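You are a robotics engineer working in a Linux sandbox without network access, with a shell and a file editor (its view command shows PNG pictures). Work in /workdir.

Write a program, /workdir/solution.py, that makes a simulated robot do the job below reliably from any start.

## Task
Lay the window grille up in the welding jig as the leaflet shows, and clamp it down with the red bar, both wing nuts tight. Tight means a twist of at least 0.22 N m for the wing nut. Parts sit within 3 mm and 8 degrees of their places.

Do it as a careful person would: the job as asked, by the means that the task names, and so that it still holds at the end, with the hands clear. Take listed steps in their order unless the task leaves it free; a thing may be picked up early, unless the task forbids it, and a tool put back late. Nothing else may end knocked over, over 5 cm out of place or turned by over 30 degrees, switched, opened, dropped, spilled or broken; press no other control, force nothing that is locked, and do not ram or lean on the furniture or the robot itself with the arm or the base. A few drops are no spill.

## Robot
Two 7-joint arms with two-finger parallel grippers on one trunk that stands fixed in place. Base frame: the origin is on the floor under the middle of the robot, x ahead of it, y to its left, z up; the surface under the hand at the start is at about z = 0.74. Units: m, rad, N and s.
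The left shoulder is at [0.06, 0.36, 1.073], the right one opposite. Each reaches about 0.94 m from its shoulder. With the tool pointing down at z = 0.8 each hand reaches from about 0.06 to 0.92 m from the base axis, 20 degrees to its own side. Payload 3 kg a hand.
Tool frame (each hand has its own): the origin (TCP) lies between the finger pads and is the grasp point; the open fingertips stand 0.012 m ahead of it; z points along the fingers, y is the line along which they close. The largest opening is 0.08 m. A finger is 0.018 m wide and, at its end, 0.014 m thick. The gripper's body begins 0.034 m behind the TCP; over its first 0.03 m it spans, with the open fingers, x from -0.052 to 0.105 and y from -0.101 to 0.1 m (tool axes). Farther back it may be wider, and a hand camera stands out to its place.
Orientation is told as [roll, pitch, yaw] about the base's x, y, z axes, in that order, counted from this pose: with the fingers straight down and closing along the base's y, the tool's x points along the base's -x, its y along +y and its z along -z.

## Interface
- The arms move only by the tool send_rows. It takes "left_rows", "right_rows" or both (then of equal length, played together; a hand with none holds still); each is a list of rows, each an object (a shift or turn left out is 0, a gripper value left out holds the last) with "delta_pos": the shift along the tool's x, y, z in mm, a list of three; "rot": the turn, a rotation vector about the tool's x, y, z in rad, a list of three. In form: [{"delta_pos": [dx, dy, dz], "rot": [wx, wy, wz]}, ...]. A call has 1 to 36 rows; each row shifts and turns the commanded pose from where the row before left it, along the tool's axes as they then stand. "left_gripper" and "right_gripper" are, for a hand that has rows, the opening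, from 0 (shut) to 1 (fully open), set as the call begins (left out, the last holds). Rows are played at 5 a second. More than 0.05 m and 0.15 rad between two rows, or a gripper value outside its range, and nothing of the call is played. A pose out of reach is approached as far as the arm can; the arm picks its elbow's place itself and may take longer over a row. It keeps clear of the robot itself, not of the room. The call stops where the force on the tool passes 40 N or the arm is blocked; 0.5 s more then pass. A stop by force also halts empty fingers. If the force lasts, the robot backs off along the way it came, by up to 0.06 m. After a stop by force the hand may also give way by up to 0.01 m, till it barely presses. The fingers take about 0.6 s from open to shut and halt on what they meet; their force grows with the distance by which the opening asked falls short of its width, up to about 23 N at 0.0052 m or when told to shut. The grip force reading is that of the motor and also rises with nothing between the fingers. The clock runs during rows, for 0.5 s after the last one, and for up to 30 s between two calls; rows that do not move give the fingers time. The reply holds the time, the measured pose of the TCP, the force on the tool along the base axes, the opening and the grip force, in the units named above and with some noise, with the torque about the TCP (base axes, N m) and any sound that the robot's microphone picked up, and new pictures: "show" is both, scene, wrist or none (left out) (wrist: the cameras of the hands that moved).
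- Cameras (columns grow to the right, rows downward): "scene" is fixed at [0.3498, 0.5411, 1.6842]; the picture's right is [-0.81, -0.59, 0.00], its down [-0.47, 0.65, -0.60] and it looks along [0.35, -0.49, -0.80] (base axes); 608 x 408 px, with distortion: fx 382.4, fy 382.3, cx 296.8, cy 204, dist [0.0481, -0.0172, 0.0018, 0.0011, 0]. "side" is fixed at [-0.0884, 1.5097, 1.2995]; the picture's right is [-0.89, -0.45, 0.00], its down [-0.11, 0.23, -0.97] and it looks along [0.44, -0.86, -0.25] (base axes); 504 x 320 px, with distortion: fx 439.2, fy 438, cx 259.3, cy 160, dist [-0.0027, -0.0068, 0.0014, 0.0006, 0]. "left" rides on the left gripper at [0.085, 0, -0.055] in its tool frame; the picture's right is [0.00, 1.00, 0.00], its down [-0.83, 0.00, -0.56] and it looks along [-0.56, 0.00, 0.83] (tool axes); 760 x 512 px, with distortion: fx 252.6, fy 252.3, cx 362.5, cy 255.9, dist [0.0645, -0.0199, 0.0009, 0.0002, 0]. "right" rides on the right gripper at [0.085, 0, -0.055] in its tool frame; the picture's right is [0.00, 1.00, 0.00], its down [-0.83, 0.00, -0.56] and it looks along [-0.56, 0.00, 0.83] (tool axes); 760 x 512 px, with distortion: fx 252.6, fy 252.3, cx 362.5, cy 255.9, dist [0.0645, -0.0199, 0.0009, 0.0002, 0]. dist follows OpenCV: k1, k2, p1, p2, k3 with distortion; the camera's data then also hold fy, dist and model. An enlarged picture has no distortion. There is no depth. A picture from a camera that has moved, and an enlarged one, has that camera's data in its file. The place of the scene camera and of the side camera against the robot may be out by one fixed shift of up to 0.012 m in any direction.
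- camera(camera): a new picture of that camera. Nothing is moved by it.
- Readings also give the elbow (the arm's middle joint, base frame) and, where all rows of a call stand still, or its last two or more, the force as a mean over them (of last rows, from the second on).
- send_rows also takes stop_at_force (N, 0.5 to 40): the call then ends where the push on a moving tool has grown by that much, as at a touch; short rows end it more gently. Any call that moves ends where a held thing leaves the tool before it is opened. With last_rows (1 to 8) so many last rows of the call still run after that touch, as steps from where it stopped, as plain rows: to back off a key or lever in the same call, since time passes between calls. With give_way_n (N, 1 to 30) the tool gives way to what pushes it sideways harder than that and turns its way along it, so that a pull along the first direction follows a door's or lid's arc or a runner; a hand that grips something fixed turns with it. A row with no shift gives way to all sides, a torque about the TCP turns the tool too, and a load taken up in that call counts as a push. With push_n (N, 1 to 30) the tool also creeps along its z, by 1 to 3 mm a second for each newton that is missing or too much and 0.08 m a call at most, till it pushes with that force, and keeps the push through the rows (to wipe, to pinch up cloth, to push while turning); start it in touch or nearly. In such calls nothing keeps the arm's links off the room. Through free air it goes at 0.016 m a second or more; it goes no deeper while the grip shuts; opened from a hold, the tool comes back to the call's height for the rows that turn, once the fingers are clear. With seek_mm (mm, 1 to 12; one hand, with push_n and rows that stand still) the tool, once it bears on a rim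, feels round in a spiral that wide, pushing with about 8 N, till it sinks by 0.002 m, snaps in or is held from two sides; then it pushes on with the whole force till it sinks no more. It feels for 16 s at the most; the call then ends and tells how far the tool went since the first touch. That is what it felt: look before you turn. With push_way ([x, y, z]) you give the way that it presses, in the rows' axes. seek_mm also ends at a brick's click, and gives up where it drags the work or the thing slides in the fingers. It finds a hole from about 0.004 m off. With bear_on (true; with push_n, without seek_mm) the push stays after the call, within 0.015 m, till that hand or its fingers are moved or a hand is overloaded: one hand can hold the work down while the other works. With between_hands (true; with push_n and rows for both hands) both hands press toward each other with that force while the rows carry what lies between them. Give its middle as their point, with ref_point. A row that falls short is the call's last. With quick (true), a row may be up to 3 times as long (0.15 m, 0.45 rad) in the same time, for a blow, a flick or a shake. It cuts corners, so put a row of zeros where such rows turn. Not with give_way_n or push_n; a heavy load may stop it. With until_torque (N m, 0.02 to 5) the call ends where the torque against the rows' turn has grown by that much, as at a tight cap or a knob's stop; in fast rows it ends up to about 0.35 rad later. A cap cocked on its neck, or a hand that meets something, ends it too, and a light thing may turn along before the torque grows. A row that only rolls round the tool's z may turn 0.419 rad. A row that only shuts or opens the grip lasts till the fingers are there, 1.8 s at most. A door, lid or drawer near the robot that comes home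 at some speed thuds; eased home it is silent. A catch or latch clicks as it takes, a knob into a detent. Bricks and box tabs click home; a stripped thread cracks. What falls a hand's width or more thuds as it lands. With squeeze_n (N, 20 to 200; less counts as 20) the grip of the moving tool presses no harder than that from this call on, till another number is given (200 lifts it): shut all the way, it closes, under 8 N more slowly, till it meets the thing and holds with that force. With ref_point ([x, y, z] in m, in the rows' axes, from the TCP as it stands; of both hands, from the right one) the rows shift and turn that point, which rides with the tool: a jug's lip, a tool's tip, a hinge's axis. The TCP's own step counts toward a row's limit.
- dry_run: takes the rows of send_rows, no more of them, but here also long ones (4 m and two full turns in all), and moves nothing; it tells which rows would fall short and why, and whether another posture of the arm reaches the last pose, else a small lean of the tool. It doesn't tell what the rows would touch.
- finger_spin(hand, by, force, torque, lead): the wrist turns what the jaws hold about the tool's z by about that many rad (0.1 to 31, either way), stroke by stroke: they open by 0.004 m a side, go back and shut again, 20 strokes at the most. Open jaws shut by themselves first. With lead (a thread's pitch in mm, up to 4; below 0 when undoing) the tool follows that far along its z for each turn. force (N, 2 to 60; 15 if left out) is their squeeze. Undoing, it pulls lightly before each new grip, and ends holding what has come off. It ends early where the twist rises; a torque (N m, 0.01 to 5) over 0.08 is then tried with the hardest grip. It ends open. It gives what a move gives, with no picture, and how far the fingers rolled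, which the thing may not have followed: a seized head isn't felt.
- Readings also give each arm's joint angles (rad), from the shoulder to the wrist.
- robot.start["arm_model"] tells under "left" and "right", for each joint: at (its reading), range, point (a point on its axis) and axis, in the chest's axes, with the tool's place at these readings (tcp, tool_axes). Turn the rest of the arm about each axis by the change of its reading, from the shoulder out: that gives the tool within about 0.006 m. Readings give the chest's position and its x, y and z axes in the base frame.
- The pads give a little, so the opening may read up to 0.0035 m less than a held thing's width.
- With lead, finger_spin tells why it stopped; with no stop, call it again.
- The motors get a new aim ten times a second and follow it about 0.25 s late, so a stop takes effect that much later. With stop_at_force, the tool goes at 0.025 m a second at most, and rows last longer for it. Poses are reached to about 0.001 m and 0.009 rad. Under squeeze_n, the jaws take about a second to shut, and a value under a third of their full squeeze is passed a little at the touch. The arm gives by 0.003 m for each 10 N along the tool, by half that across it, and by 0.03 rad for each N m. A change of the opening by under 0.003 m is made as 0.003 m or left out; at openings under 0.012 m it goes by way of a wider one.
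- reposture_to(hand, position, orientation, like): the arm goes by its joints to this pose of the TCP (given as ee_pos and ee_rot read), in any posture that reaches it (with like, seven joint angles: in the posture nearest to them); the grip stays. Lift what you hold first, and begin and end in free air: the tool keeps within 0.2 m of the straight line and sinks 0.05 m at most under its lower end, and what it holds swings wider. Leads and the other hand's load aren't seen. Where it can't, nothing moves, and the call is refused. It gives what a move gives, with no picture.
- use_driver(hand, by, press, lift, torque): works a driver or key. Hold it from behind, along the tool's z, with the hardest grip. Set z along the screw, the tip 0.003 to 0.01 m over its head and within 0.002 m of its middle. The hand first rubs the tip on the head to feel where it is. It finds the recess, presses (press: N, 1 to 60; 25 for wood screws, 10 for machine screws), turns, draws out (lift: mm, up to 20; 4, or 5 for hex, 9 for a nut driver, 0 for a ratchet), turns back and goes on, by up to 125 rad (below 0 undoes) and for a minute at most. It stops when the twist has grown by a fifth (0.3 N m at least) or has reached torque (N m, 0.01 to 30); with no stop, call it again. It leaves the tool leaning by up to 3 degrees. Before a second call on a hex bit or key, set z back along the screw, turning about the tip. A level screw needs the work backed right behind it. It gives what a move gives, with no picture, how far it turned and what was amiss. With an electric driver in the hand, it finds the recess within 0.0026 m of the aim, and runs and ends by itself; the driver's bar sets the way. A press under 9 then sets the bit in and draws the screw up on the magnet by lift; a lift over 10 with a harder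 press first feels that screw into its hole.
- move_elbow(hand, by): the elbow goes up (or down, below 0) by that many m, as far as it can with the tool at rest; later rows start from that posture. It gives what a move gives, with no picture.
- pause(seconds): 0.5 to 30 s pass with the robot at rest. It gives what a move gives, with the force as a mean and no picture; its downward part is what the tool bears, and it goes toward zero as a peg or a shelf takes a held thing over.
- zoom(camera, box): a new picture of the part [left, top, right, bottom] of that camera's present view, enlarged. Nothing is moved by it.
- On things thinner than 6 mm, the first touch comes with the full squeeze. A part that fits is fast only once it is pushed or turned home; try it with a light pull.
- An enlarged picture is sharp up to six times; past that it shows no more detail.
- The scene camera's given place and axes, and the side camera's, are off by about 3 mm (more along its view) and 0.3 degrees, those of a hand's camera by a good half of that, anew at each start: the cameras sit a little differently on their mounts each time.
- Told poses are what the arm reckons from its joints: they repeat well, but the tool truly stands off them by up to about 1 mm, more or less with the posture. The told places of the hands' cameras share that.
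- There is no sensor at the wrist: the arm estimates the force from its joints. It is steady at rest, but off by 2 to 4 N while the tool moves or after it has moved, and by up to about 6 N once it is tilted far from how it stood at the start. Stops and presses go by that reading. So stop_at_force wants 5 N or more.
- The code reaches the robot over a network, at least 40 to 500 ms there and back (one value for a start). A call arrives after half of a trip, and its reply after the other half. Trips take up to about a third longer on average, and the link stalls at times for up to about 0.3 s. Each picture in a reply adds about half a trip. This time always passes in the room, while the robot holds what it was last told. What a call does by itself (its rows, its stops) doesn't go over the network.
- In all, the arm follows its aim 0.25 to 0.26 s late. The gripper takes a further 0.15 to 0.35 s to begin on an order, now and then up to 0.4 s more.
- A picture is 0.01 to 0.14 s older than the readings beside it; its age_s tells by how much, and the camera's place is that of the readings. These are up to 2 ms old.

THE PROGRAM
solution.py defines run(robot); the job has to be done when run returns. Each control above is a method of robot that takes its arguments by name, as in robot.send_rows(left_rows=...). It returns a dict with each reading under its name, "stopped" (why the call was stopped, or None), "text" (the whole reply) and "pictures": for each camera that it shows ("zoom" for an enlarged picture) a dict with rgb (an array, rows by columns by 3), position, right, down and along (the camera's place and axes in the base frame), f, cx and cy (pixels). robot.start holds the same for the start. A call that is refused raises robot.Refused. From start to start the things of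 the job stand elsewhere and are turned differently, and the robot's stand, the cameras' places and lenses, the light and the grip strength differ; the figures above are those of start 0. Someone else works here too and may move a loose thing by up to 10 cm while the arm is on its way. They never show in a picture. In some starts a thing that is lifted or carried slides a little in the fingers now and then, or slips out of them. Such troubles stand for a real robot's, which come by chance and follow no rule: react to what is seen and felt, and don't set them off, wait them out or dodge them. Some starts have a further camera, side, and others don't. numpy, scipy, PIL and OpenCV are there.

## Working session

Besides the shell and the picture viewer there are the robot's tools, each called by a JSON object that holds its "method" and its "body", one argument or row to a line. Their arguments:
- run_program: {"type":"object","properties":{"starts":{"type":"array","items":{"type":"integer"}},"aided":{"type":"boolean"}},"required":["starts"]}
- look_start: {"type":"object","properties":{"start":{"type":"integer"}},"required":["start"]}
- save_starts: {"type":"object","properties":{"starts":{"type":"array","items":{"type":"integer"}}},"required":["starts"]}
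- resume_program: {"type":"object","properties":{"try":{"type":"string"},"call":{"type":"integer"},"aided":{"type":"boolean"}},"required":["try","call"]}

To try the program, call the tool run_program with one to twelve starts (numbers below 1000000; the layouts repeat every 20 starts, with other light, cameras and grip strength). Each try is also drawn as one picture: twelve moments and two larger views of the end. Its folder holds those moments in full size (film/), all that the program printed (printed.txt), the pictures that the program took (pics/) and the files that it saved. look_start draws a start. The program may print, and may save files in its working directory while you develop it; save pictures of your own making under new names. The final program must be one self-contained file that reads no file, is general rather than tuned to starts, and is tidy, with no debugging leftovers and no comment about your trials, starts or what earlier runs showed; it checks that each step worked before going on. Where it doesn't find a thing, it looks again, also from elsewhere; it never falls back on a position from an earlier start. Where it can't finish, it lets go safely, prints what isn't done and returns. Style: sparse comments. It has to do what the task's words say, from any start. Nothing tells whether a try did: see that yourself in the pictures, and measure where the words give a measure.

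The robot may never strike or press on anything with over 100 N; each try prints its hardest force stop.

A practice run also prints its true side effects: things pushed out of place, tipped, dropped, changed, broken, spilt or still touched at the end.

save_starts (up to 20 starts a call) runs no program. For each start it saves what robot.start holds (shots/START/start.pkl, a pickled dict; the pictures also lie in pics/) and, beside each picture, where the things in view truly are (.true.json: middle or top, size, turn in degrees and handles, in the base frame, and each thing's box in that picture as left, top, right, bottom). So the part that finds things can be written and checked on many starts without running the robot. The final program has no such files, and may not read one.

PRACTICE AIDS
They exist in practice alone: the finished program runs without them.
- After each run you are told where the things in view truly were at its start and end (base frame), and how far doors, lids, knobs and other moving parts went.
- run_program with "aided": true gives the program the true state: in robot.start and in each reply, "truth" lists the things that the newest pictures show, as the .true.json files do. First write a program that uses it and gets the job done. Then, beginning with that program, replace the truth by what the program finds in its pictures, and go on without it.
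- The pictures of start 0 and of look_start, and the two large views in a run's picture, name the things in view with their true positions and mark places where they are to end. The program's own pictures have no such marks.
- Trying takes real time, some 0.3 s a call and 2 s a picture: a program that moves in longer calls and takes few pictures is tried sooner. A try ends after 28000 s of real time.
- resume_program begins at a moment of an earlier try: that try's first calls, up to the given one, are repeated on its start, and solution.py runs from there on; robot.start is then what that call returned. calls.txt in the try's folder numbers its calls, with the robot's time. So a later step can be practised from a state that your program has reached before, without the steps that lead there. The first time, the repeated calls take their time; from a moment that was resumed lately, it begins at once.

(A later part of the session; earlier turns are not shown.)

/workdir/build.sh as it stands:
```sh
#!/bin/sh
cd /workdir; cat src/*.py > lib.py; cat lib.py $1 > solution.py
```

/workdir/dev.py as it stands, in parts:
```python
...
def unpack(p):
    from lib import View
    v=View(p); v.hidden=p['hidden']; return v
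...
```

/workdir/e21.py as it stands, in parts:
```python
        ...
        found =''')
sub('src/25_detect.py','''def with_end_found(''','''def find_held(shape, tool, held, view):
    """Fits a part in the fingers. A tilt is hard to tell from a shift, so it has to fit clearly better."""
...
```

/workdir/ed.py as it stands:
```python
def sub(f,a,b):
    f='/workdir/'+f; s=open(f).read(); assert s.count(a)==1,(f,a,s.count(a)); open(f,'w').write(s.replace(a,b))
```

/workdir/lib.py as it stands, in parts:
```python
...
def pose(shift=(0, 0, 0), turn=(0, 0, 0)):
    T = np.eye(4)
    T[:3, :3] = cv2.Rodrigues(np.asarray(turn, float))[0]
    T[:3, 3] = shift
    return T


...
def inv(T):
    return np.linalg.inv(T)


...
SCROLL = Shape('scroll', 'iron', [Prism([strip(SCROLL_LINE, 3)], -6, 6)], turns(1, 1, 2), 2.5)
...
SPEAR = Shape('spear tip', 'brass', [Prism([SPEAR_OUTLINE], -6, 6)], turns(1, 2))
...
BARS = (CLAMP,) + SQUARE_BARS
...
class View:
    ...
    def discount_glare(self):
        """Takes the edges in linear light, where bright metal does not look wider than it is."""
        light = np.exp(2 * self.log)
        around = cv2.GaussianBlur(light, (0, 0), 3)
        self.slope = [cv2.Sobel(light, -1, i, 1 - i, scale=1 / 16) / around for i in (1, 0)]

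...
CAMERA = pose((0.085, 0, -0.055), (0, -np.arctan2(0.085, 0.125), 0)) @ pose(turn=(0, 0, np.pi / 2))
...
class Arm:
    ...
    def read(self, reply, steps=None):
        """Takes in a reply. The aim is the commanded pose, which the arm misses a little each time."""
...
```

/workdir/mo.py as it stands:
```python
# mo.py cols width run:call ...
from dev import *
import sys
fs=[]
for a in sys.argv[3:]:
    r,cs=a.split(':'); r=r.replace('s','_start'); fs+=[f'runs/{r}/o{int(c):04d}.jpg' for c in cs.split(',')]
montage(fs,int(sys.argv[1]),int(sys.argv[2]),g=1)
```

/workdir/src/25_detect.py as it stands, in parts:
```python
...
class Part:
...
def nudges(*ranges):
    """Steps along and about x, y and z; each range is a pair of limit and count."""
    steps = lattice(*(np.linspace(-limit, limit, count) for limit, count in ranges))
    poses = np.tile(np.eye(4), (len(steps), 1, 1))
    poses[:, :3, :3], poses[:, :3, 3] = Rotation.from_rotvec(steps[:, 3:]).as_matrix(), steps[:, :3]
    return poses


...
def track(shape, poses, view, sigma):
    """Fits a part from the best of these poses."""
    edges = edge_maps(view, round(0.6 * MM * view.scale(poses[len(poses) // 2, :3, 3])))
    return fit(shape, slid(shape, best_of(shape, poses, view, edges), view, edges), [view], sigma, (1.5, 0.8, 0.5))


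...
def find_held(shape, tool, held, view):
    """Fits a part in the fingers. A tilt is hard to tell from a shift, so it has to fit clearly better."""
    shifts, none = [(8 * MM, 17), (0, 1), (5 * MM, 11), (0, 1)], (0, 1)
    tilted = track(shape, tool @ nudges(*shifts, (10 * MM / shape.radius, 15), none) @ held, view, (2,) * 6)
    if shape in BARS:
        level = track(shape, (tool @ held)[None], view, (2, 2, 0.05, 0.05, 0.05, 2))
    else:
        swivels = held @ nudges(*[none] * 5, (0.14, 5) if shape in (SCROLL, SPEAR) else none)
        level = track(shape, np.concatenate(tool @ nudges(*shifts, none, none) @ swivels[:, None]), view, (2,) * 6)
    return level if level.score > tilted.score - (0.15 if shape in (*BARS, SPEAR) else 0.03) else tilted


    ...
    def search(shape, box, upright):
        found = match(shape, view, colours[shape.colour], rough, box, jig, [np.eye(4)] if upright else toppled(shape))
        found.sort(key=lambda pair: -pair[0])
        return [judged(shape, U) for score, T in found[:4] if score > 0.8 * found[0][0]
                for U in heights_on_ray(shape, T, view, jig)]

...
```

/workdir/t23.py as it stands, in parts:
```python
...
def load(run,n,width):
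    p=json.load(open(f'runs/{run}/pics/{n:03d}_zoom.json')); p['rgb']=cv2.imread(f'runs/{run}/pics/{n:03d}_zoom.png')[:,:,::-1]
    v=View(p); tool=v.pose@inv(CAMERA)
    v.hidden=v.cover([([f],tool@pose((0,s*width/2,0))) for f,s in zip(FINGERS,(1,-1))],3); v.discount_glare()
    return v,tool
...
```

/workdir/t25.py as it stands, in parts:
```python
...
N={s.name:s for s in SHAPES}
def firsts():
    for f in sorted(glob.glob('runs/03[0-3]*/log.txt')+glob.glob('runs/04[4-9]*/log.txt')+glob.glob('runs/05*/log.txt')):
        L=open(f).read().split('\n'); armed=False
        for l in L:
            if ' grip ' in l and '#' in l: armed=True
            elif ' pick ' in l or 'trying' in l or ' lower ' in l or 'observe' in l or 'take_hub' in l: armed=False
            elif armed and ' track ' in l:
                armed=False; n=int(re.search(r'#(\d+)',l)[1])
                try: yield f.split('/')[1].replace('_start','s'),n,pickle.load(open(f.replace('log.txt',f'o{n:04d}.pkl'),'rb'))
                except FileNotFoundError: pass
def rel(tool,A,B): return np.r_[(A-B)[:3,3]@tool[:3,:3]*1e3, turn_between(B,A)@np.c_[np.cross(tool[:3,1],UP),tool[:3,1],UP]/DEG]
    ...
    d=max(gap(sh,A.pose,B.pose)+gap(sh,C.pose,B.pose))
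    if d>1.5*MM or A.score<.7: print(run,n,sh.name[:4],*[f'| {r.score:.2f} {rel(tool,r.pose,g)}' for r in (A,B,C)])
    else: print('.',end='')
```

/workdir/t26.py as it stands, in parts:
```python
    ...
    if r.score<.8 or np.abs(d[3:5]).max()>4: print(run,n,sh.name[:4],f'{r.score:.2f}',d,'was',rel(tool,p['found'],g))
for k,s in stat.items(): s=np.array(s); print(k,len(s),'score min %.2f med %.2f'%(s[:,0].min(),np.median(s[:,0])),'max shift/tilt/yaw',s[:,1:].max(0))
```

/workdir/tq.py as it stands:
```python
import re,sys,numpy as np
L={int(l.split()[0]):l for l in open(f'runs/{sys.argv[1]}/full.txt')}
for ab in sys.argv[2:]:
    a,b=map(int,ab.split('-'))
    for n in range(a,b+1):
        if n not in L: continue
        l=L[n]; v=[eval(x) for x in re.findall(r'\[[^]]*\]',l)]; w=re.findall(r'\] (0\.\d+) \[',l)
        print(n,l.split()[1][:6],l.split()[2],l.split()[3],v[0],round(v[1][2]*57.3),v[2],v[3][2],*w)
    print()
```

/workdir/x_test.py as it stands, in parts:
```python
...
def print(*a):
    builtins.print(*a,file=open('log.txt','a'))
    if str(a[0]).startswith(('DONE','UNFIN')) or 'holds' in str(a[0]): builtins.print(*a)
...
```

```bash
cd /workdir && export OMP_NUM_THREADS=1; awk '/#246 |#247 |#248 |#249 |#250 /{f=1} f{print} /#292 track/{exit}' runs/048_start196/log.txt | cut -c1-170 | head -40; echo ...; awk '/== 16/{f=1} f{print} /did not go/{exit}' runs/048_start196/log.txt | cut -c1-170; python tq.py 048_start196 452-464; python mo.py 3 500 048s196:252,258,260,280,290,453,455
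```

```text
  #248 again 0.99 [-1.1  1.3 -0.1][-0.  -0.  -4.4] 
  #251 grip 54.7
  #254 track 0.91 [ 0.4 -0.   0.3][-0.3  0.3  0. ]
  #254 track 0.91 [ 0.4 -0.   0.3][-0.3  0.3  0. ]
  #256 track 0.79 [ 4.1 -0.5 -1.4][-0.7 -1.7 -0.1]
  #256 track 0.71 [ 4.8  0.1 -0.5][-0.1  0.4  0. ]
  #258 track 0.67 [ 6.4  0.2 -1.8][ 0.8 -2.5 -0.1]
  #258 track 0.68 [ 7.9  0.  -1.1][-0.2  0.2 -0. ]
  #260 track 0.69 [-2.   0.  -7.3][ 0.1 14.4  0.3]
  #260 track 0.64 [ 1.7 -0.2 -2. ][-0.9 -0.   0. ]
the ring has turned in the fingers; trying again
  #267 observe cl84 ri92 ri87 di90 sp93/t40 sp89 wi90 wi80
  #267 pick l c1.7 at[546.4  -9.8 745.3] t0 g0/0/56 o68 tcp14 p-15 roll0 sl19 to [814.3  26.3]
  #269 again 0.99 [-0.3 -0.4  0.2][-0.  -0.  -1.7] 
  #272 grip 54.7
  #275 track 0.88 [ 0.3  0.1 -0. ][ 0.1 -0.1  0. ]
  #275 track 0.89 [0.2 0.1 0.1][0.1 0.1 0. ]
  #277 track 0.65 [ 8.3 -0.  -2.5][ 0.1 -0.6  0.1]
  #277 track 0.65 [ 8.3 -0.  -2.5][ 0.1 -0.6  0.1]
  #279 track 0.71 [-1.4  0.1 -4.4][0.2 5.3 0. ]
  #279 track 0.65 [ 7.   0.2 -1.9][-0.2  0.5 -0. ]
  #281 track 0.65 [ 2.2  0.2 -3.7][-0.7  9.1 -0. ]
  #281 track 0.73 [-0.4 -0.1  0.1][-0.2  0.1  0.1]
  #285 lower True [0.3 0.2 0.4][ 0.  -0.  -0.3] F[1.2, 0.0, -0.5] w54.7 partz 8.2
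  #290 register 0.63 n413 [ 0.5  0.  -0.4][ 0.  -0.   0.1]
  #290 track 0.54 [-3.7  0.2 -0. ][-0.  0.  2.]
  #290 track 0.48 [-1.6  1.4 -4.5][  6.8 -11.1   0.7]
  #292 track 0.54 [-3.7  0.2 -0. ][-0.  0.  2.]
...
#445 == 16 wing nut cpu83 mem443
  #445 pick r c0.0 at[ 671.  -379.8  755.5] t0 g0/0/40 o52 tcp13 p-0 roll0 sl60 to [ 758.6 -104. ]
  #448 again 0.96 [-0.9  2.   0. ][-0. -0. -0.] 
  #451 grip 39.1
  #454 track 0.97 [0.  0.3 0. ][ 0.5 -0.7 -0. ]
  #454 track 0.97 [0.  0.3 0. ][ 0.5 -0.7 -0. ]
  #456 track 0.98 [ 0.1 -0.1  0.1][-0.1 -0.1  0.1]
  #456 track 0.98 [ 0.1 -0.1  0.1][-0.1 -0.1  0.1]
    #458 ! ['stopped in row 8 (right hand): touch']
    #460 ! ['stopped in row 6 (right hand): touch']
    #462 ! ['stopped in row 5 (right hand): touch']
    #464 ! ['stopped in row 6 (right hand): touch']
  #464 lower False [-0.2 -0.1  5.2][-0.2 -0.2 -0.4] F[-0.6, -0.7, -0.1] w39.1 partz 37.7
the wing nut did not go over the stud; trying again
452 send_r r 1015.6 [0.6704, -0.3794, 0.783] 123 [-0.2, -0.1, -3.0] -0.21 0.0391
453 send_r r 1020.1 [0.7588, -0.1055, 0.8206] 121 [-0.8, -1.0, -1.2] -0.03 0.0391
455 send_r r 1021.9 [0.7607, -0.1045, 0.8156] 121 [0.5, -0.3, -1.8] -0.14 0.0391
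457 send_r r 1023.7 [0.7605, -0.1047, 0.8124] 121 [-0.8, 0.3, -1.1] -0.04 0.0391
458 send_r r 1025.9 [0.7608, -0.1043, 0.8083] 121 [0.9, 0.1, 0.1] -0.19 0.0391
459 send_r r 1029.5 [0.7607, -0.1052, 0.8085] 121 [-0.2, -0.7, 1.1] -0.07 0.0391
460 send_r r 1031.3 [0.7604, -0.105, 0.8085] 121 [-1.4, -0.6, -0.5] -0.04 0.0391
461 send_r r 1035.0 [0.7598, -0.1045, 0.8079] 121 [-2.8, 0.5, -0.1] -0.09 0.0391
462 send_r r 1036.7 [0.7605, -0.1051, 0.8072] 121 [-1.1, -1.6, -0.1] -0.04 0.0391
463 send_r r 1040.7 [0.7602, -0.1046, 0.8072] 121 [-2.3, -0.1, 1.2] -0.1 0.0391
464 send_r r 1042.6 [0.76, -0.1047, 0.807] 121 [-0.6, -0.7, -0.1] -0.1 0.0391
[ WARN:0@0.287] global loadsave.cpp:275 findDecoder imread_('runs/048_start196/o0252.jpg'): can't open/read file: check file path/integrity
[ WARN:0@0.298] global loadsave.cpp:275 findDecoder imread_('runs/048_start196/o0280.jpg'): can't open/read file: check file path/integrity
[ WARN:0@0.302] global loadsave.cpp:275 findDecoder imread_('runs/048_start196/o0453.jpg'): can't open/read file: check file path/integrity
[ WARN:0@0.302] global loadsave.cpp:275 findDecoder imread_('runs/048_start196/o0455.jpg'): can't open/read file: check file path/integrity
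Traceback (most recent call last):
  File "/workdir/mo.py", line 7, in <module>
    montage(fs,int(sys.argv[1]),int(sys.argv[2]),g=1)
    ~~~~~~~^^^^^^^^^^^^^^^^^^^^^^^^^^^^^^^^^^^^^^^^^^
  File "/workdir/dev.py", line 22, in montage
    ims=[f if not isinstance(f,str) else cv2.imread(f) for f in files]; h=int(w*ims[0].shape[0]/ims[0].shape[1])
                                                                                ^^^^^^^^^^^^
AttributeError: 'NoneType' object has no attribute 'shape'
```

```bash
cd /workdir && export OMP_NUM_THREADS=1; python mo.py 3 520 048s196:254,256,258,275,277,281,290,292,456; python tq.py 048_start196 253-259 274-285
```

```text
253 send_r r 577.8 [0.8139, 0.0256, 0.8003] 1 [-0.5, 0.1, -3.0] -0.22 0.0547
255 send_r r 579.6 [0.813, 0.0264, 0.796] 1 [0.8, 0.2, -1.9] -0.03 0.0547
257 send_r r 581.4 [0.8091, 0.0265, 0.798] 0 [-0.5, -0.3, -2.6] -0.26 0.0547
259 send_r r 583.6 [0.8016, 0.026, 0.799] 0 [0.4, 0.6, -2.2] -0.25 0.0547

274 send_r l 624.5 [0.8125, 0.0262, 0.7979] 0 [-0.9, -0.1, -1.2] 0.2 0.0547
276 send_r l 626.3 [0.8125, 0.0261, 0.7943] 1 [0.6, -0.4, -1.3] 0.21 0.0547
278 send_r l 628.5 [0.8046, 0.0262, 0.7971] 0 [1.1, 0.2, -2.4] 0.08 0.0547
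280 send_r l 630.2 [0.8041, 0.0262, 0.8006] 0 [-0.1, -0.8, -2.5] 0.11 0.0547
282 send_r l 632.0 [0.8032, 0.0265, 0.7968] 0 [0.9, 0.1, -0.7] 0.16 0.0547
283 send_r l 634.9 [0.8035, 0.0266, 0.7825] 0 [2.8, -0.7, 0.3] 0.27 0.0547
284 send_r l 638.5 [0.803, 0.0264, 0.7831] 0 [0.6, -0.5, -1.4] 0.18 0.0547
285 send_r l 639.8 [0.8032, 0.0267, 0.7827] 0 [1.2, 0.0, -0.5] 0.18 0.0547
```

View /workdir/v/a.png

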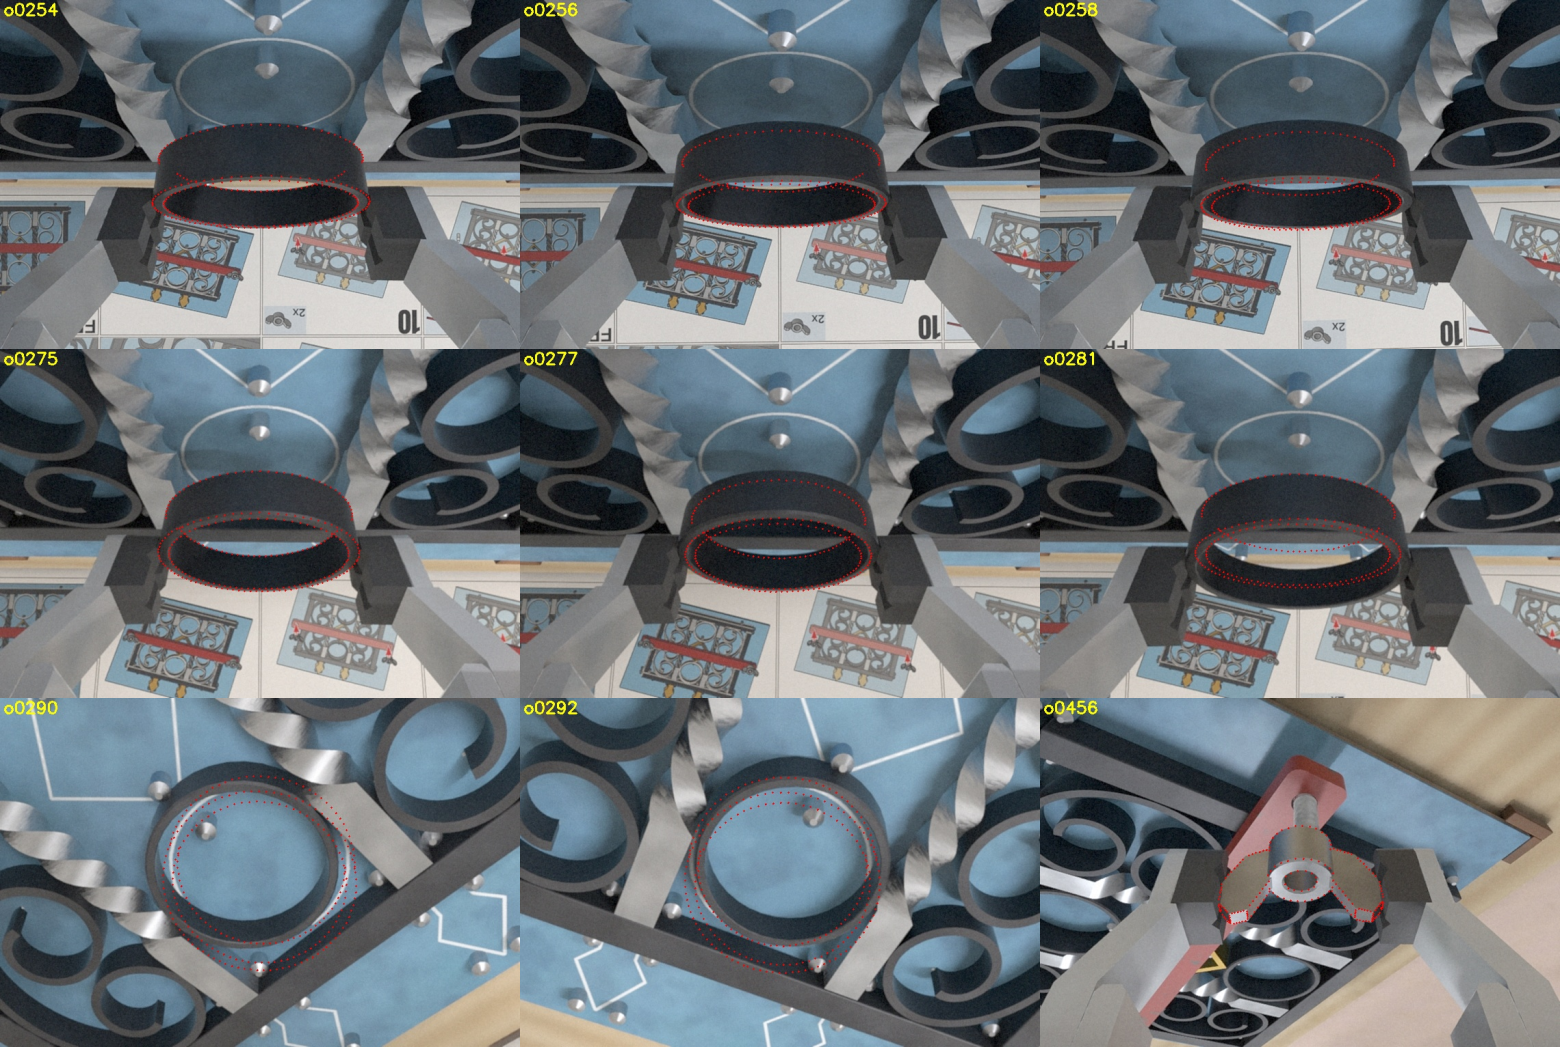

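```bash
cd /workdir && export OMP_NUM_THREADS=1; cat > e23.py <<'E'
from ed import sub
sub('src/25_detect.py','''    if shape in BARS:
        level = track(shape, (tool @ held)[None], view, (2, 2, 0.05, 0.05, 0.05, 2))
    else:
        swivels = held @ nudges(*[none] * 5, (0.14, 5) if shape in (SCROLL, SPEAR) else none)
        level = track(shape, np.concatenate(tool @ nudges(*shifts, none, none) @ swivels[:, None]), view, (2,) * 6)
''','''    level = track(shape, (tool @ held)[None], view, (2, 2, 0.05, 0.05, 0.05, 2) if shape in BARS else (2,) * 6)
    if shape not in BARS:
        swivels = held @ nudges(*[none] * 5, (0.14, 5) if shape in (SCROLL, SPEAR) else none)
        shifted = track(shape, np.concatenate(tool @ nudges(*shifts, none, none) @ swivels[:, None]), view, (2,) * 6)
        level = max(shifted, level, key=lambda seen: seen.score)
''')
E
python e23.py; sh build.sh
cat > t28.py <<'E'
from t25 import *
import collections
def sightings():
    for f in sorted(glob.glob('runs/03[0-3]*/log.txt')+glob.glob('runs/04[4-9]*/log.txt')+glob.glob('runs/05*/log.txt')):
        armed=False; picked=False
        for l in open(f).read().split('\n'):
            if ' pick ' in l: picked=True; armed=False
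            elif ' grip ' in l and picked: armed=True; picked=False; k=0; last=None
            elif 'trying' in l or ' lower ' in l or 'observe' in l: armed=False
            elif armed and ' track ' in l:
                n=int(re.search(r'#(\d+)',l)[1])
                if n==last: continue
                last=n; k+=1
                try: yield f.split('/')[1].replace('_start','s'),n,k,pickle.load(open(f.replace('log.txt',f'o{n:04d}.pkl'),'rb'))
                except FileNotFoundError: pass
stat=collections.defaultdict(list)
for run,n,k,p in sightings():
    sh=N[p['shape']]
    if sh.name.split()[0] not in sys.argv[1:]: continue
    v=unpack(p); v.discount_glare(); tool=v.pose@inv(CAMERA)
    if k==1: held=inv(tool)@p['guess']
    g=tool@held; r=find_held(sh,tool,held,v); held=inv(tool)@r.pose
    d=rel(tool,r.pose,g); stat[sh.name].append((r.score,np.abs(d[:3]).max(),np.abs(d[3:5]).max(),abs(d[5])))
    if r.score<.78 or np.abs(d[3:5]).max()>3 or np.abs(d[:3]).max()>(2.5 if k==1 else 1.5): print(run,n,k,sh.name[:4],f'{r.score:.2f}',d)
for k,s in stat.items(): s=np.array(s); print(k,len(s),'score min %.2f med %.2f'%(s[:,0].min(),np.median(s[:,0])),'max shift/tilt/yaw',s[:,1:].max(0))
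E
(python t28.py scroll > v/t_a.txt &  python t28.py spear ring diamond wing > v/t_b.txt; wait); cat v/t_a.txt v/t_b.txt | cut -c1-160 | tail -50
```

```text
030s103 196 1 scro 0.93 [-0.3  0.1  7.6 -0.3 -0.6 -0.5]
033s136 136 1 scro 0.88 [ 1.1  0.3 -0.   0.  -3.5 -2.3]
033s139 146 1 scro 0.94 [-0.3  0.   3.1 -0.  -0.3 -0.2]
044s143 129 1 scro 0.96 [-0.6  0.   6.  -0.2 -0.7 -0.3]
048s167 177 1 scro 0.93 [ 0.8  0.1  4.8 -0.2 -0.  -0.2]
scroll 321 score min 0.85 med 0.94 max shift/tilt/yaw [7.6 3.5 3. ]
032s120 249 1 ring 0.96 [-0.  -0.   4.2 -0.1 -0.1  0. ]
033s133 294 1 spea 1.00 [ 0.4 -0.1 -0.5  3.1 -2.3  0.7]
047s176 223 1 ring 0.89 [-3.2 -0.1  0.9  0.4 -0.1  0. ]
048s186 357 2 spea 0.98 [-1.7  0.4  1.5 -0.4  2.5 -0.4]
ring 143 score min 0.87 med 0.96 max shift/tilt/yaw [4.2 0.7 0.2]
diamond 62 score min 0.92 med 0.96 max shift/tilt/yaw [1.1 0.5 0.3]
spear tip 151 score min 0.84 med 0.98 max shift/tilt/yaw [2.3 3.1 6.3]
wing nut 122 score min 0.92 med 0.97 max shift/tilt/yaw [1.4 1.2 0.4]
```

```bash
cd /workdir && export OMP_NUM_THREADS=1; awk '/== 2 plain/{f=1} f{print} /does not sit/{exit}' runs/048_start186/log.txt | cut -c1-150; awk '/== 2 plain/{f=1} f{print} /== 3/{exit}' runs/048_start196/log.txt | cut -c1-150|head -42; python tq.py 048_start186 56-66; sed -n '/^def blindness/,/^def put_down_poses/p' src/40_plan.py | head -60
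```

```text
#50 == 2 plain bar cpu21 mem415
  #50 pick l c1.6 at[776.2 314.9 754. ] t0 g-12/90/12 o24 tcp9 p-5 roll5 sl12 to [756.  -78.1]
  #52 again 0.95 [-0.1 -0.1  0.1][-0.  -0.   0.1] 
  #55 grip 11.8
  #58 track 1.00 [-0.1  0.1  0. ][ 0.2  0.1 -0. ]
  #58 track 1.00 [-0.   0.1 -0. ][ 0.  0. -0.]
  #60 track 0.98 [0.1 0.  0. ][0.3 0.1 0. ]
  #60 track 0.98 [ 0.1  0.  -0. ][ 0.  0. -0.]
  #63 lower True [ 1.  -0.5 -0.6][-0.2  0.2 -0.2] F[-1.4, -0.8, -1.3] w11.8 partz 32.5
  #67 track 0.48 [-1.4  3.7  0. ][-0. -0. -0.]
  #67 track 0.91 [-1.1  1.5 -1.5][-0.7 -0.9  0.4]
  #69 track 0.48 [-1.4  3.7  0. ][-0. -0. -0.]
  #69 track 0.49 [ 1.  -3.1  0. ][-0.  -0.   0.1]
  #69 track 0.91 [-1.1  1.5 -1.5][-0.7 -0.9  0.4]
  #69 track 0.69 [-0.2 -0.2 -3. ][ 0.3 -0.6  0.7]
  #69 inspect inf 0.64 [-1.   1.5  6. ][-38.8   0.3   0. ] 
the plain bar does not sit in its place; trying again
#52 == 2 plain bar cpu21 mem419
  #52 pick l c1.7 at[866.7 314.6 755.5] t0 g-12/90/12 o24 tcp9 p-5 roll5 sl11 to [758.5 -76.9]
  #54 again 0.92 [-0.8 -0.4  0.2][ 0.  -0.   0.3] 
the plain bar needs another grip; trying again
  #54 pick l c1.7 at[774.2 279.7 755.6] t0 g-12/90/12 o24 tcp9 p-5 roll5 sl11 to [758.5 -76.9]
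  #56 again 0.93 [-0. -0.  0.][-0. -0. -0.] 
  #59 grip 11.6
  #62 track 0.99 [ 0.2  0.  -0.3][ 0.3  0.1 -0.1]
  #62 track 0.97 [ 0.1  0.  -0. ][ 0.   0.  -0.1]
  #64 track 0.97 [ 0.2 -0.  -0.3][ 0.2  0.  -0. ]
  #64 track 0.97 [ 0.1  0.  -0. ][ 0.  0. -0.]
  #67 lower True [ 1.1  0.2 -0.7][ 0. -0.  0.] F[0.9, -0.1, -2.5] w11.6 partz 32.7
  #71 track 0.39 [-1.3  0.1  0. ][0.  0.  0.2]
  #71 track 0.48 [-1.7  0.3 -3. ][25.2 -0.1 -0.4]
  #73 track 0.39 [-1.3  0.1  0. ][0.  0.  0.2]
  #73 track 0.41 [ 0.8  0.6 -0. ][0.  0.  0.5]
  #73 track 0.48 [-1.7  0.3 -3. ][25.2 -0.1 -0.4]
  #73 track 0.48 [-0.2 -1.7 -0. ][37.8 -3.2  0.7]
the plain bar is not seen in its place; trying again
  #76 observe cl84 pl87 pl72 tw88 tw84 sc93 sc94 sc91 sc86 ri95 ri87 di90 sp93/t40 sp89 wi90 wi80
  #76 look_for 0.72[758.8 -82.4 761.5]t0 
  #76 pick r c0.6 at[758.8 -82.4 761.5] t0 g18/90/12 o24 tcp9 p10 roll0 sl30 to [758.5 -77.4]
  #78 register 0.98 n361 [-1.6  0.6 -0.5][ 0.  -0.   0.1]
  #78 again 0.90 [-0.3 -1.1  4.1][-3.6 -3.4 -0.9] 
  #81 grip 11.6
  #84 track 0.94 [-0.1  0.1  1.1][0.5 1.2 0.4]
  #84 track 0.83 [0.  0.1 0. ][-0.   0.   0.2]
  #86 track 0.97 [-0.6 -0.  -0.9][0.3 2.7 0.1]
  #86 track 0.79 [-0.1 -0.   0. ][ 0.  0. -0.]
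  #88 track 0.95 [ 0. -0. -0.][-0.2 -0.1  0.1]
  #88 track 0.97 [-0.  0.  0.][-0.  -0.   0.2]
  #91 lower True [0.4 0.  0.4][ 0.   0.2 -0.1] F[-0.6, 1.1, -1.1] w11.6 partz 6.4
  #95 track 0.95 [ 0.2 -0.  -0. ][-0.   0.  -0.1]
  #95 track 0.81 [-0.8 -1.3 -4.5][38.  -0.3 -0. ]
  #95 inspect 0.3 0.94 [ 0.2 -0.  -0. ][-0.   0.  -0.1] 
#95 == 3 plain bar cpu31 mem419
56 send_r l 133.0 [0.7631, 0.315, 0.7782] 0 [-0.7, -1.1, -1.0] -0.11 0.0118
57 send_r l 138.8 [0.745, -0.0769, 0.7954] 1 [-0.5, -1.5, -1.9] 0.0 0.0118
59 send_r l 141.1 [0.7451, -0.0768, 0.7909] 1 [-0.8, -0.7, -1.4] -0.03 0.0118
61 send_r l 143.3 [0.745, -0.0772, 0.7873] 1 [-0.8, -1.0, -1.2] -0.13 0.0118
62 send_r l 147.7 [0.7451, -0.077, 0.7763] 0 [0.6, -2.2, -1.2] 0.05 0.0118
63 send_r l 151.3 [0.7459, -0.0775, 0.7963] 0 [-1.4, -0.8, -1.3] -0.12 0.0118
64 send_r l 153.2 [0.7459, -0.0775, 0.7964] 0 [-1.8, 0.3, 0.5] -0.06 0.0158
65 send_r l 155.8 [0.7467, -0.0778, 0.8366] 0 [-0.5, 0.4, -1.2] -0.06 0.0158
66 send_r l 159.8 [0.7305, -0.0515, 0.9287] -45 [1.3, -2.0, -1.1] -0.11 0.0798

def blindness(shape, tool):
    """A cost for how poorly the camera sees the nearer end of a held bar, or the hole in it."""
    if shape not in BARS:
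        return 0.0
    camera = tool @ CAMERA
    end = [np.sign(camera[0, 3]) * (STUD_SPAN * MM if shape is CLAMP else shape.high[0]), 0, shape.high[2]]
    ray = unit(end - camera[:3, 3])
    in_view = ray @ camera[:3, 1] > -0.64 and (end - camera[:3, 3]) @ camera[:3, 2] > 22 * MM
    return 4 * ray[0] ** 2 if in_view else np.inf


def plan_direct(arm, part, room, limit, place, ideal=False):
    """The best plan that takes the part straight to its place. An ideal plan ignores how it is picked up."""
    holds = [h for h in holds_for(part) if h.firm and (part.shape not in (CLAMP, NUT) or h.pitch == 0)]
    if not holds:
        return None
    tools = np.array([h.tool for h in holds])
    goals, goal_costs = ways_to_lie(part.shape, place)
    puts = goals[None] @ tools[:, None]
    bounds = strain(arm, puts) + goal_costs
    bounds += [[h.grip.cost + weakness(h.pitch, h.bite) + blindness(part.shape, h.tool)] for h in holds]
    if not ideal:
        bounds += 0.5 * strain(arm, part.pose @ tools)[:, None]
    if part.shape is RING:
        bounds += 3 * (puts[..., :3, 1] @ room.into[0, :3]) ** 2
    if part.shape is NUT:
        bounds[(arm.roll(puts) < 50 * DEG) | (arm.slack(puts) < 15 * MM)] = np.inf
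    tried = functools.cache(lambda i: try_hold(part, holds[i], None if ideal else room))

    def finish(bound, i, j):
        cost, tool, opening = tried(i)
        if tool is not None:
            fall = max(room.rise(goals[j] @ tool, release_opening(holds[i].grip)) / MM, 0)
            if fall < 11:
                return Plan(bound + cost + 0.1 * fall + 0.5 * max(fall - 7, 0), arm, part, holds[i].grip, tool, opening,
                            goals[j])

    return cheapest(bounds, finish, limit)


def put_down_poses(shape, tools, spot, jig):
```

```bash
cd /workdir && export OMP_NUM_THREADS=1; cat > t29.py <<'E'
import re,glob,collections,numpy as np
S=collections.defaultdict(list)
for f in sorted(glob.glob('runs/03[0-3]*/log.txt')+glob.glob('runs/04[4-9]*/log.txt')+glob.glob('runs/05*/log.txt')):
    sh=None
    for l in open(f):
        m=re.search(r'== (\d+) (.*) cpu',l)
        if m: sh=m[2]; k=m[1]
        if ' pick ' in l: pk=l
        if ' lower ' in l and sh:
            z=float(l.split('partz')[1])-{'clamp bar':16,'wing nut':32.5}.get(sh,6); S[sh].append(z)
            if z>7.5: print(f[5:17],l.split()[0],k,sh,'%.1f'%z,re.search(r'pick (.)',pk)[1],re.search(r' g\S+ o\d+ tcp\S+ p\S+ roll\S+',pk)[0])
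for s,z in S.items(): print(s,len(z),np.round(np.percentile(z,[10,50,90,100]),1))
E
python t29.py; sed -n '/def lay/,/def outward/p' src/50_job.py
```

```text
030_start104 #216 9 scroll 7.8 r  g0/90/52 o64 tcp12 p-0 roll0
030_start108 #250 12 diamond 7.6 r  g0/45/39 o51 tcp12 p0 roll0
031_start112 #546 13 spear tip 8.8 r  g0/121/21 o33 tcp10 p-15 roll0
032_start120 #30 0 long rail 7.6 l  g18/90/12 o24 tcp10 p-15 roll5
032_start126 #30 0 long rail 7.7 l  g-24/90/12 o24 tcp9 p-10 roll12
032_start127 #30 0 long rail 8.0 l  g18/90/12 o24 tcp10 p-15 roll5
032_start127 #321 14 spear tip 8.5 r  g0/121/21 o33 tcp10 p20 roll0
032_start129 #43 0 long rail 7.7 r  g24/90/12 o24 tcp10 p-15 roll12
033_start133 #30 0 long rail 7.7 l  g18/90/12 o24 tcp10 p-15 roll5
033_start134 #270 13 spear tip 8.3 r  g0/121/21 o33 tcp10 p15 roll0
033_start136 #63 2 plain bar 26.2 l  g-12/90/12 o24 tcp9 p-5 roll5
033_start136 #244 10 ring 9.0 r  g0/160/56 o68 tcp14 p-20 roll0
033_start139 #238 10 ring 7.7 r  g0/140/56 o68 tcp14 p-15 roll0
033_start142 #32 0 long rail 7.8 l  g-24/90/12 o24 tcp9 p-10 roll8
033_start142 #364 14 spear tip 9.2 l  g0/59/21 o33 tcp10 p-20 roll0
044_start146 #30 0 long rail 8.3 l  g-24/90/12 o24 tcp10 p-15 roll13
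044_start146 #63 2 plain bar 26.9 l  g-12/90/12 o24 tcp9 p-5 roll5
044_start149 #43 0 long rail 7.9 r  g24/90/12 o24 tcp9 p-10 roll13
044_start149 #282 9 scroll 9.7 l  g0/0/16 o19 tcp8 p0 roll0
044_start149 #309 9 scroll 10.5 r  g0/0/16 o19 tcp6 p0 roll0
044_start149 #333 9 scroll 10.7 r  g0/0/16 o19 tcp6 p0 roll0
044_start149 #357 9 scroll 10.7 r  g0/0/16 o19 tcp6 p-0 roll0
044_start149 #389 9 scroll 11.0 r  g0/0/16 o19 tcp6 p0 roll0
044_start149 #413 9 scroll 11.3 r  g0/0/16 o19 tcp6 p-0 roll0
044_start149 #437 9 scroll 10.5 r  g0/0/16 o19 tcp6 p0 roll0
044_start149 #461 9 scroll 10.8 r  g0/0/16 o19 tcp6 p-0 roll0
044_start149 #485 9 scroll 10.6 r  g0/0/16 o19 tcp6 p0 roll0
044_start149 #509 9 scroll 10.5 r  g0/0/16 o19 tcp6 p0 roll0
044_start149 #533 9 scroll 10.7 r  g0/0/16 o19 tcp6 p-0 roll0
044_start149 #557 9 scroll 10.3 r  g0/0/16 o19 tcp6 p0 roll0
044_start149 #589 9 scroll 10.6 r  g0/0/16 o19 tcp6 p-0 roll0
044_start149 #613 9 scroll 10.4 r  g0/0/16 o19 tcp6 p-0 roll0
044_start149 #637 9 scroll 10.6 r  g0/0/16 o19 tcp6 p0 roll0
044_start149 #661 9 scroll 10.8 r  g0/0/16 o19 tcp6 p-0 roll0
044_start149 #685 9 scroll 9.9 r  g0/0/16 o19 tcp6 p-0 roll0
044_start149 #709 9 scroll 10.4 r  g0/0/16 o19 tcp6 p-0 roll0
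044_start149 #733 9 scroll 10.9 r  g0/0/16 o19 tcp6 p-0 roll0
044_start149 #757 9 scroll 9.9 r  g0/0/16 o19 tcp6 p0 roll0
044_start149 #789 9 scroll 10.3 r  g0/0/16 o19 tcp6 p0 roll0
044_start150 #310 13 spear tip 7.9 r  g0/59/21 o33 tcp10 p15 roll0
044_start150 #363 14 spear tip 8.6 r  g0/121/21 o33 tcp10 p15 roll0
044_start152 #30 0 long rail 7.7 l  g18/90/12 o24 tcp10 p-15 roll5
044_start152 #249 11 ring 7.9 r  g0/120/56 o68 tcp12 p0 roll0
044_start158 #30 0 long rail 8.0 l  g18/90/12 o24 tcp10 p-15 roll0
045_start149 #311 9 scroll 9.8 r  g0/0/16 o19 tcp10 p-0 roll0
045_start149 #335 9 scroll 9.5 r  g0/0/16 o19 tcp6 p0 roll0
045_start149 #519 14 spear tip 9.1 l  g0/59/21 o33 tcp10 p40 roll0
047_start166 #32 0 long rail 8.7 l  g-24/90/12 o20 tcp9 p-10 roll13
047_start166 #336 13 spear tip 25.4 r  g0/121/21 o33 tcp11 p40 roll0
047_start166 #374 13 spear tip 14.5 r  g0/121/21 o33 tcp11 p40 roll0
047_start176 #360 13 spear tip 10.4 r  g0/121/21 o33 tcp11 p40 roll0
048_start161 #289 13 spear tip 8.0 r  g-17/90/12 o24 tcp13 p-5 roll0
048_start162 #32 0 long rail 7.7 l  g-24/90/12 o24 tcp9 p-10 roll5
048_start186 #30 0 long rail 7.6 l  g-24/90/12 o24 tcp9 p-10 roll12
048_start186 #63 2 plain bar 26.5 l  g-12/90/12 o24 tcp9 p-5 roll5
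048_start186 #115 3 plain bar 8.4 l  g-18/90/12 o24 tcp9 p10 roll0
048_start189 #43 0 long rail 8.5 r  g-24/90/12 o24 tcp9 p-15 roll12
048_start196 #32 0 long rail 8.3 l  g-24/90/12 o24 tcp9 p-10 roll13
048_start196 #67 2 plain bar 26.7 l  g-12/90/12 o24 tcp9 p-5 roll5
long rail 71 [5.1 6.2 7.8 8.7]
plain bar 71 [-0.2  0.2  4.9 26.9]
twisted bar 68 [-0.   0.3  0.8  3.7]
scroll 160 [-0.1  0.5 10.3 11.3]
ring 65 [6.  6.8 7.3 9. ]
diamond 30 [5.6 6.2 6.7 7.6]
spear tip 68 [ 0.   2.   8.5 25.4]
clamp bar 32 [0.2 0.7 2.2 5.3]
wing nut 61 [0.4 1.1 2.  5.2]
    def lay(self, plan):
        """Brings the held part over its place, lines it up by sight and lowers it."""
        arm, shape = plan.arm, plan.part.shape
        rim = STUD_HEIGHT * MM if shape in (CLAMP, NUT) else 12 * MM
        hover = raised(plan.goal, self.jig[2, 3] + rim + 5 * MM - apply(plan.goal, shape.corners)[:, 2].min())
        shown = moved(hover, (-18 * MM * (shape is CLAMP), 0, 3 * MM))
        self.travel(arm, raised(shown, 4 * MM) @ inv(arm.load.pose))
        for _ in range(4):
            self.sight_load(arm)
            held = inv(arm.load.pose)
            rise = max(self.room().rise(plan.goal @ held, release_opening(plan.grip)), 0)
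            awkward = rise > 5 * MM or np.isinf(strain(arm, plan.goal @ held))
            if awkward and norm(turn_between(plan.hold, held)) > 9 * DEG:
                raise Mishap(f'the {shape.name} has turned in the fingers')
            if max(gap(shape, arm.tool @ arm.load.pose, shown)) < 2.5 * MM:
                break
            self.move(arm, shown @ held, speed=0.03)
        off_rail = self.outward(plan.goal) * {RING: -1.8 * MM, SPEAR: 1.8 * MM}.get(shape, 0)
        final = raised(plan.goal @ held, rise)
        self.move(arm, moved(hover, off_rail) @ held, speed=0.03)
        if shape is RING:
            return self.lower(arm, moved(final, off_rail), True) and arm.go(final, speed=0.01, stop_at_force=12)
        if shape in (PLAIN, TWISTED):
            self.heel_in(arm, plan.goal)
        if shape is SPEAR:
            over_pins = raised(plan.goal @ held, 9 * MM)
            arm.go(moved(over_pins, off_rail), over_pins, speed=0.01, stop_at_force=15)
        return self.lower(arm, final, rise > 2 * MM and shape not in BARS)

    def outward(self, place):
```

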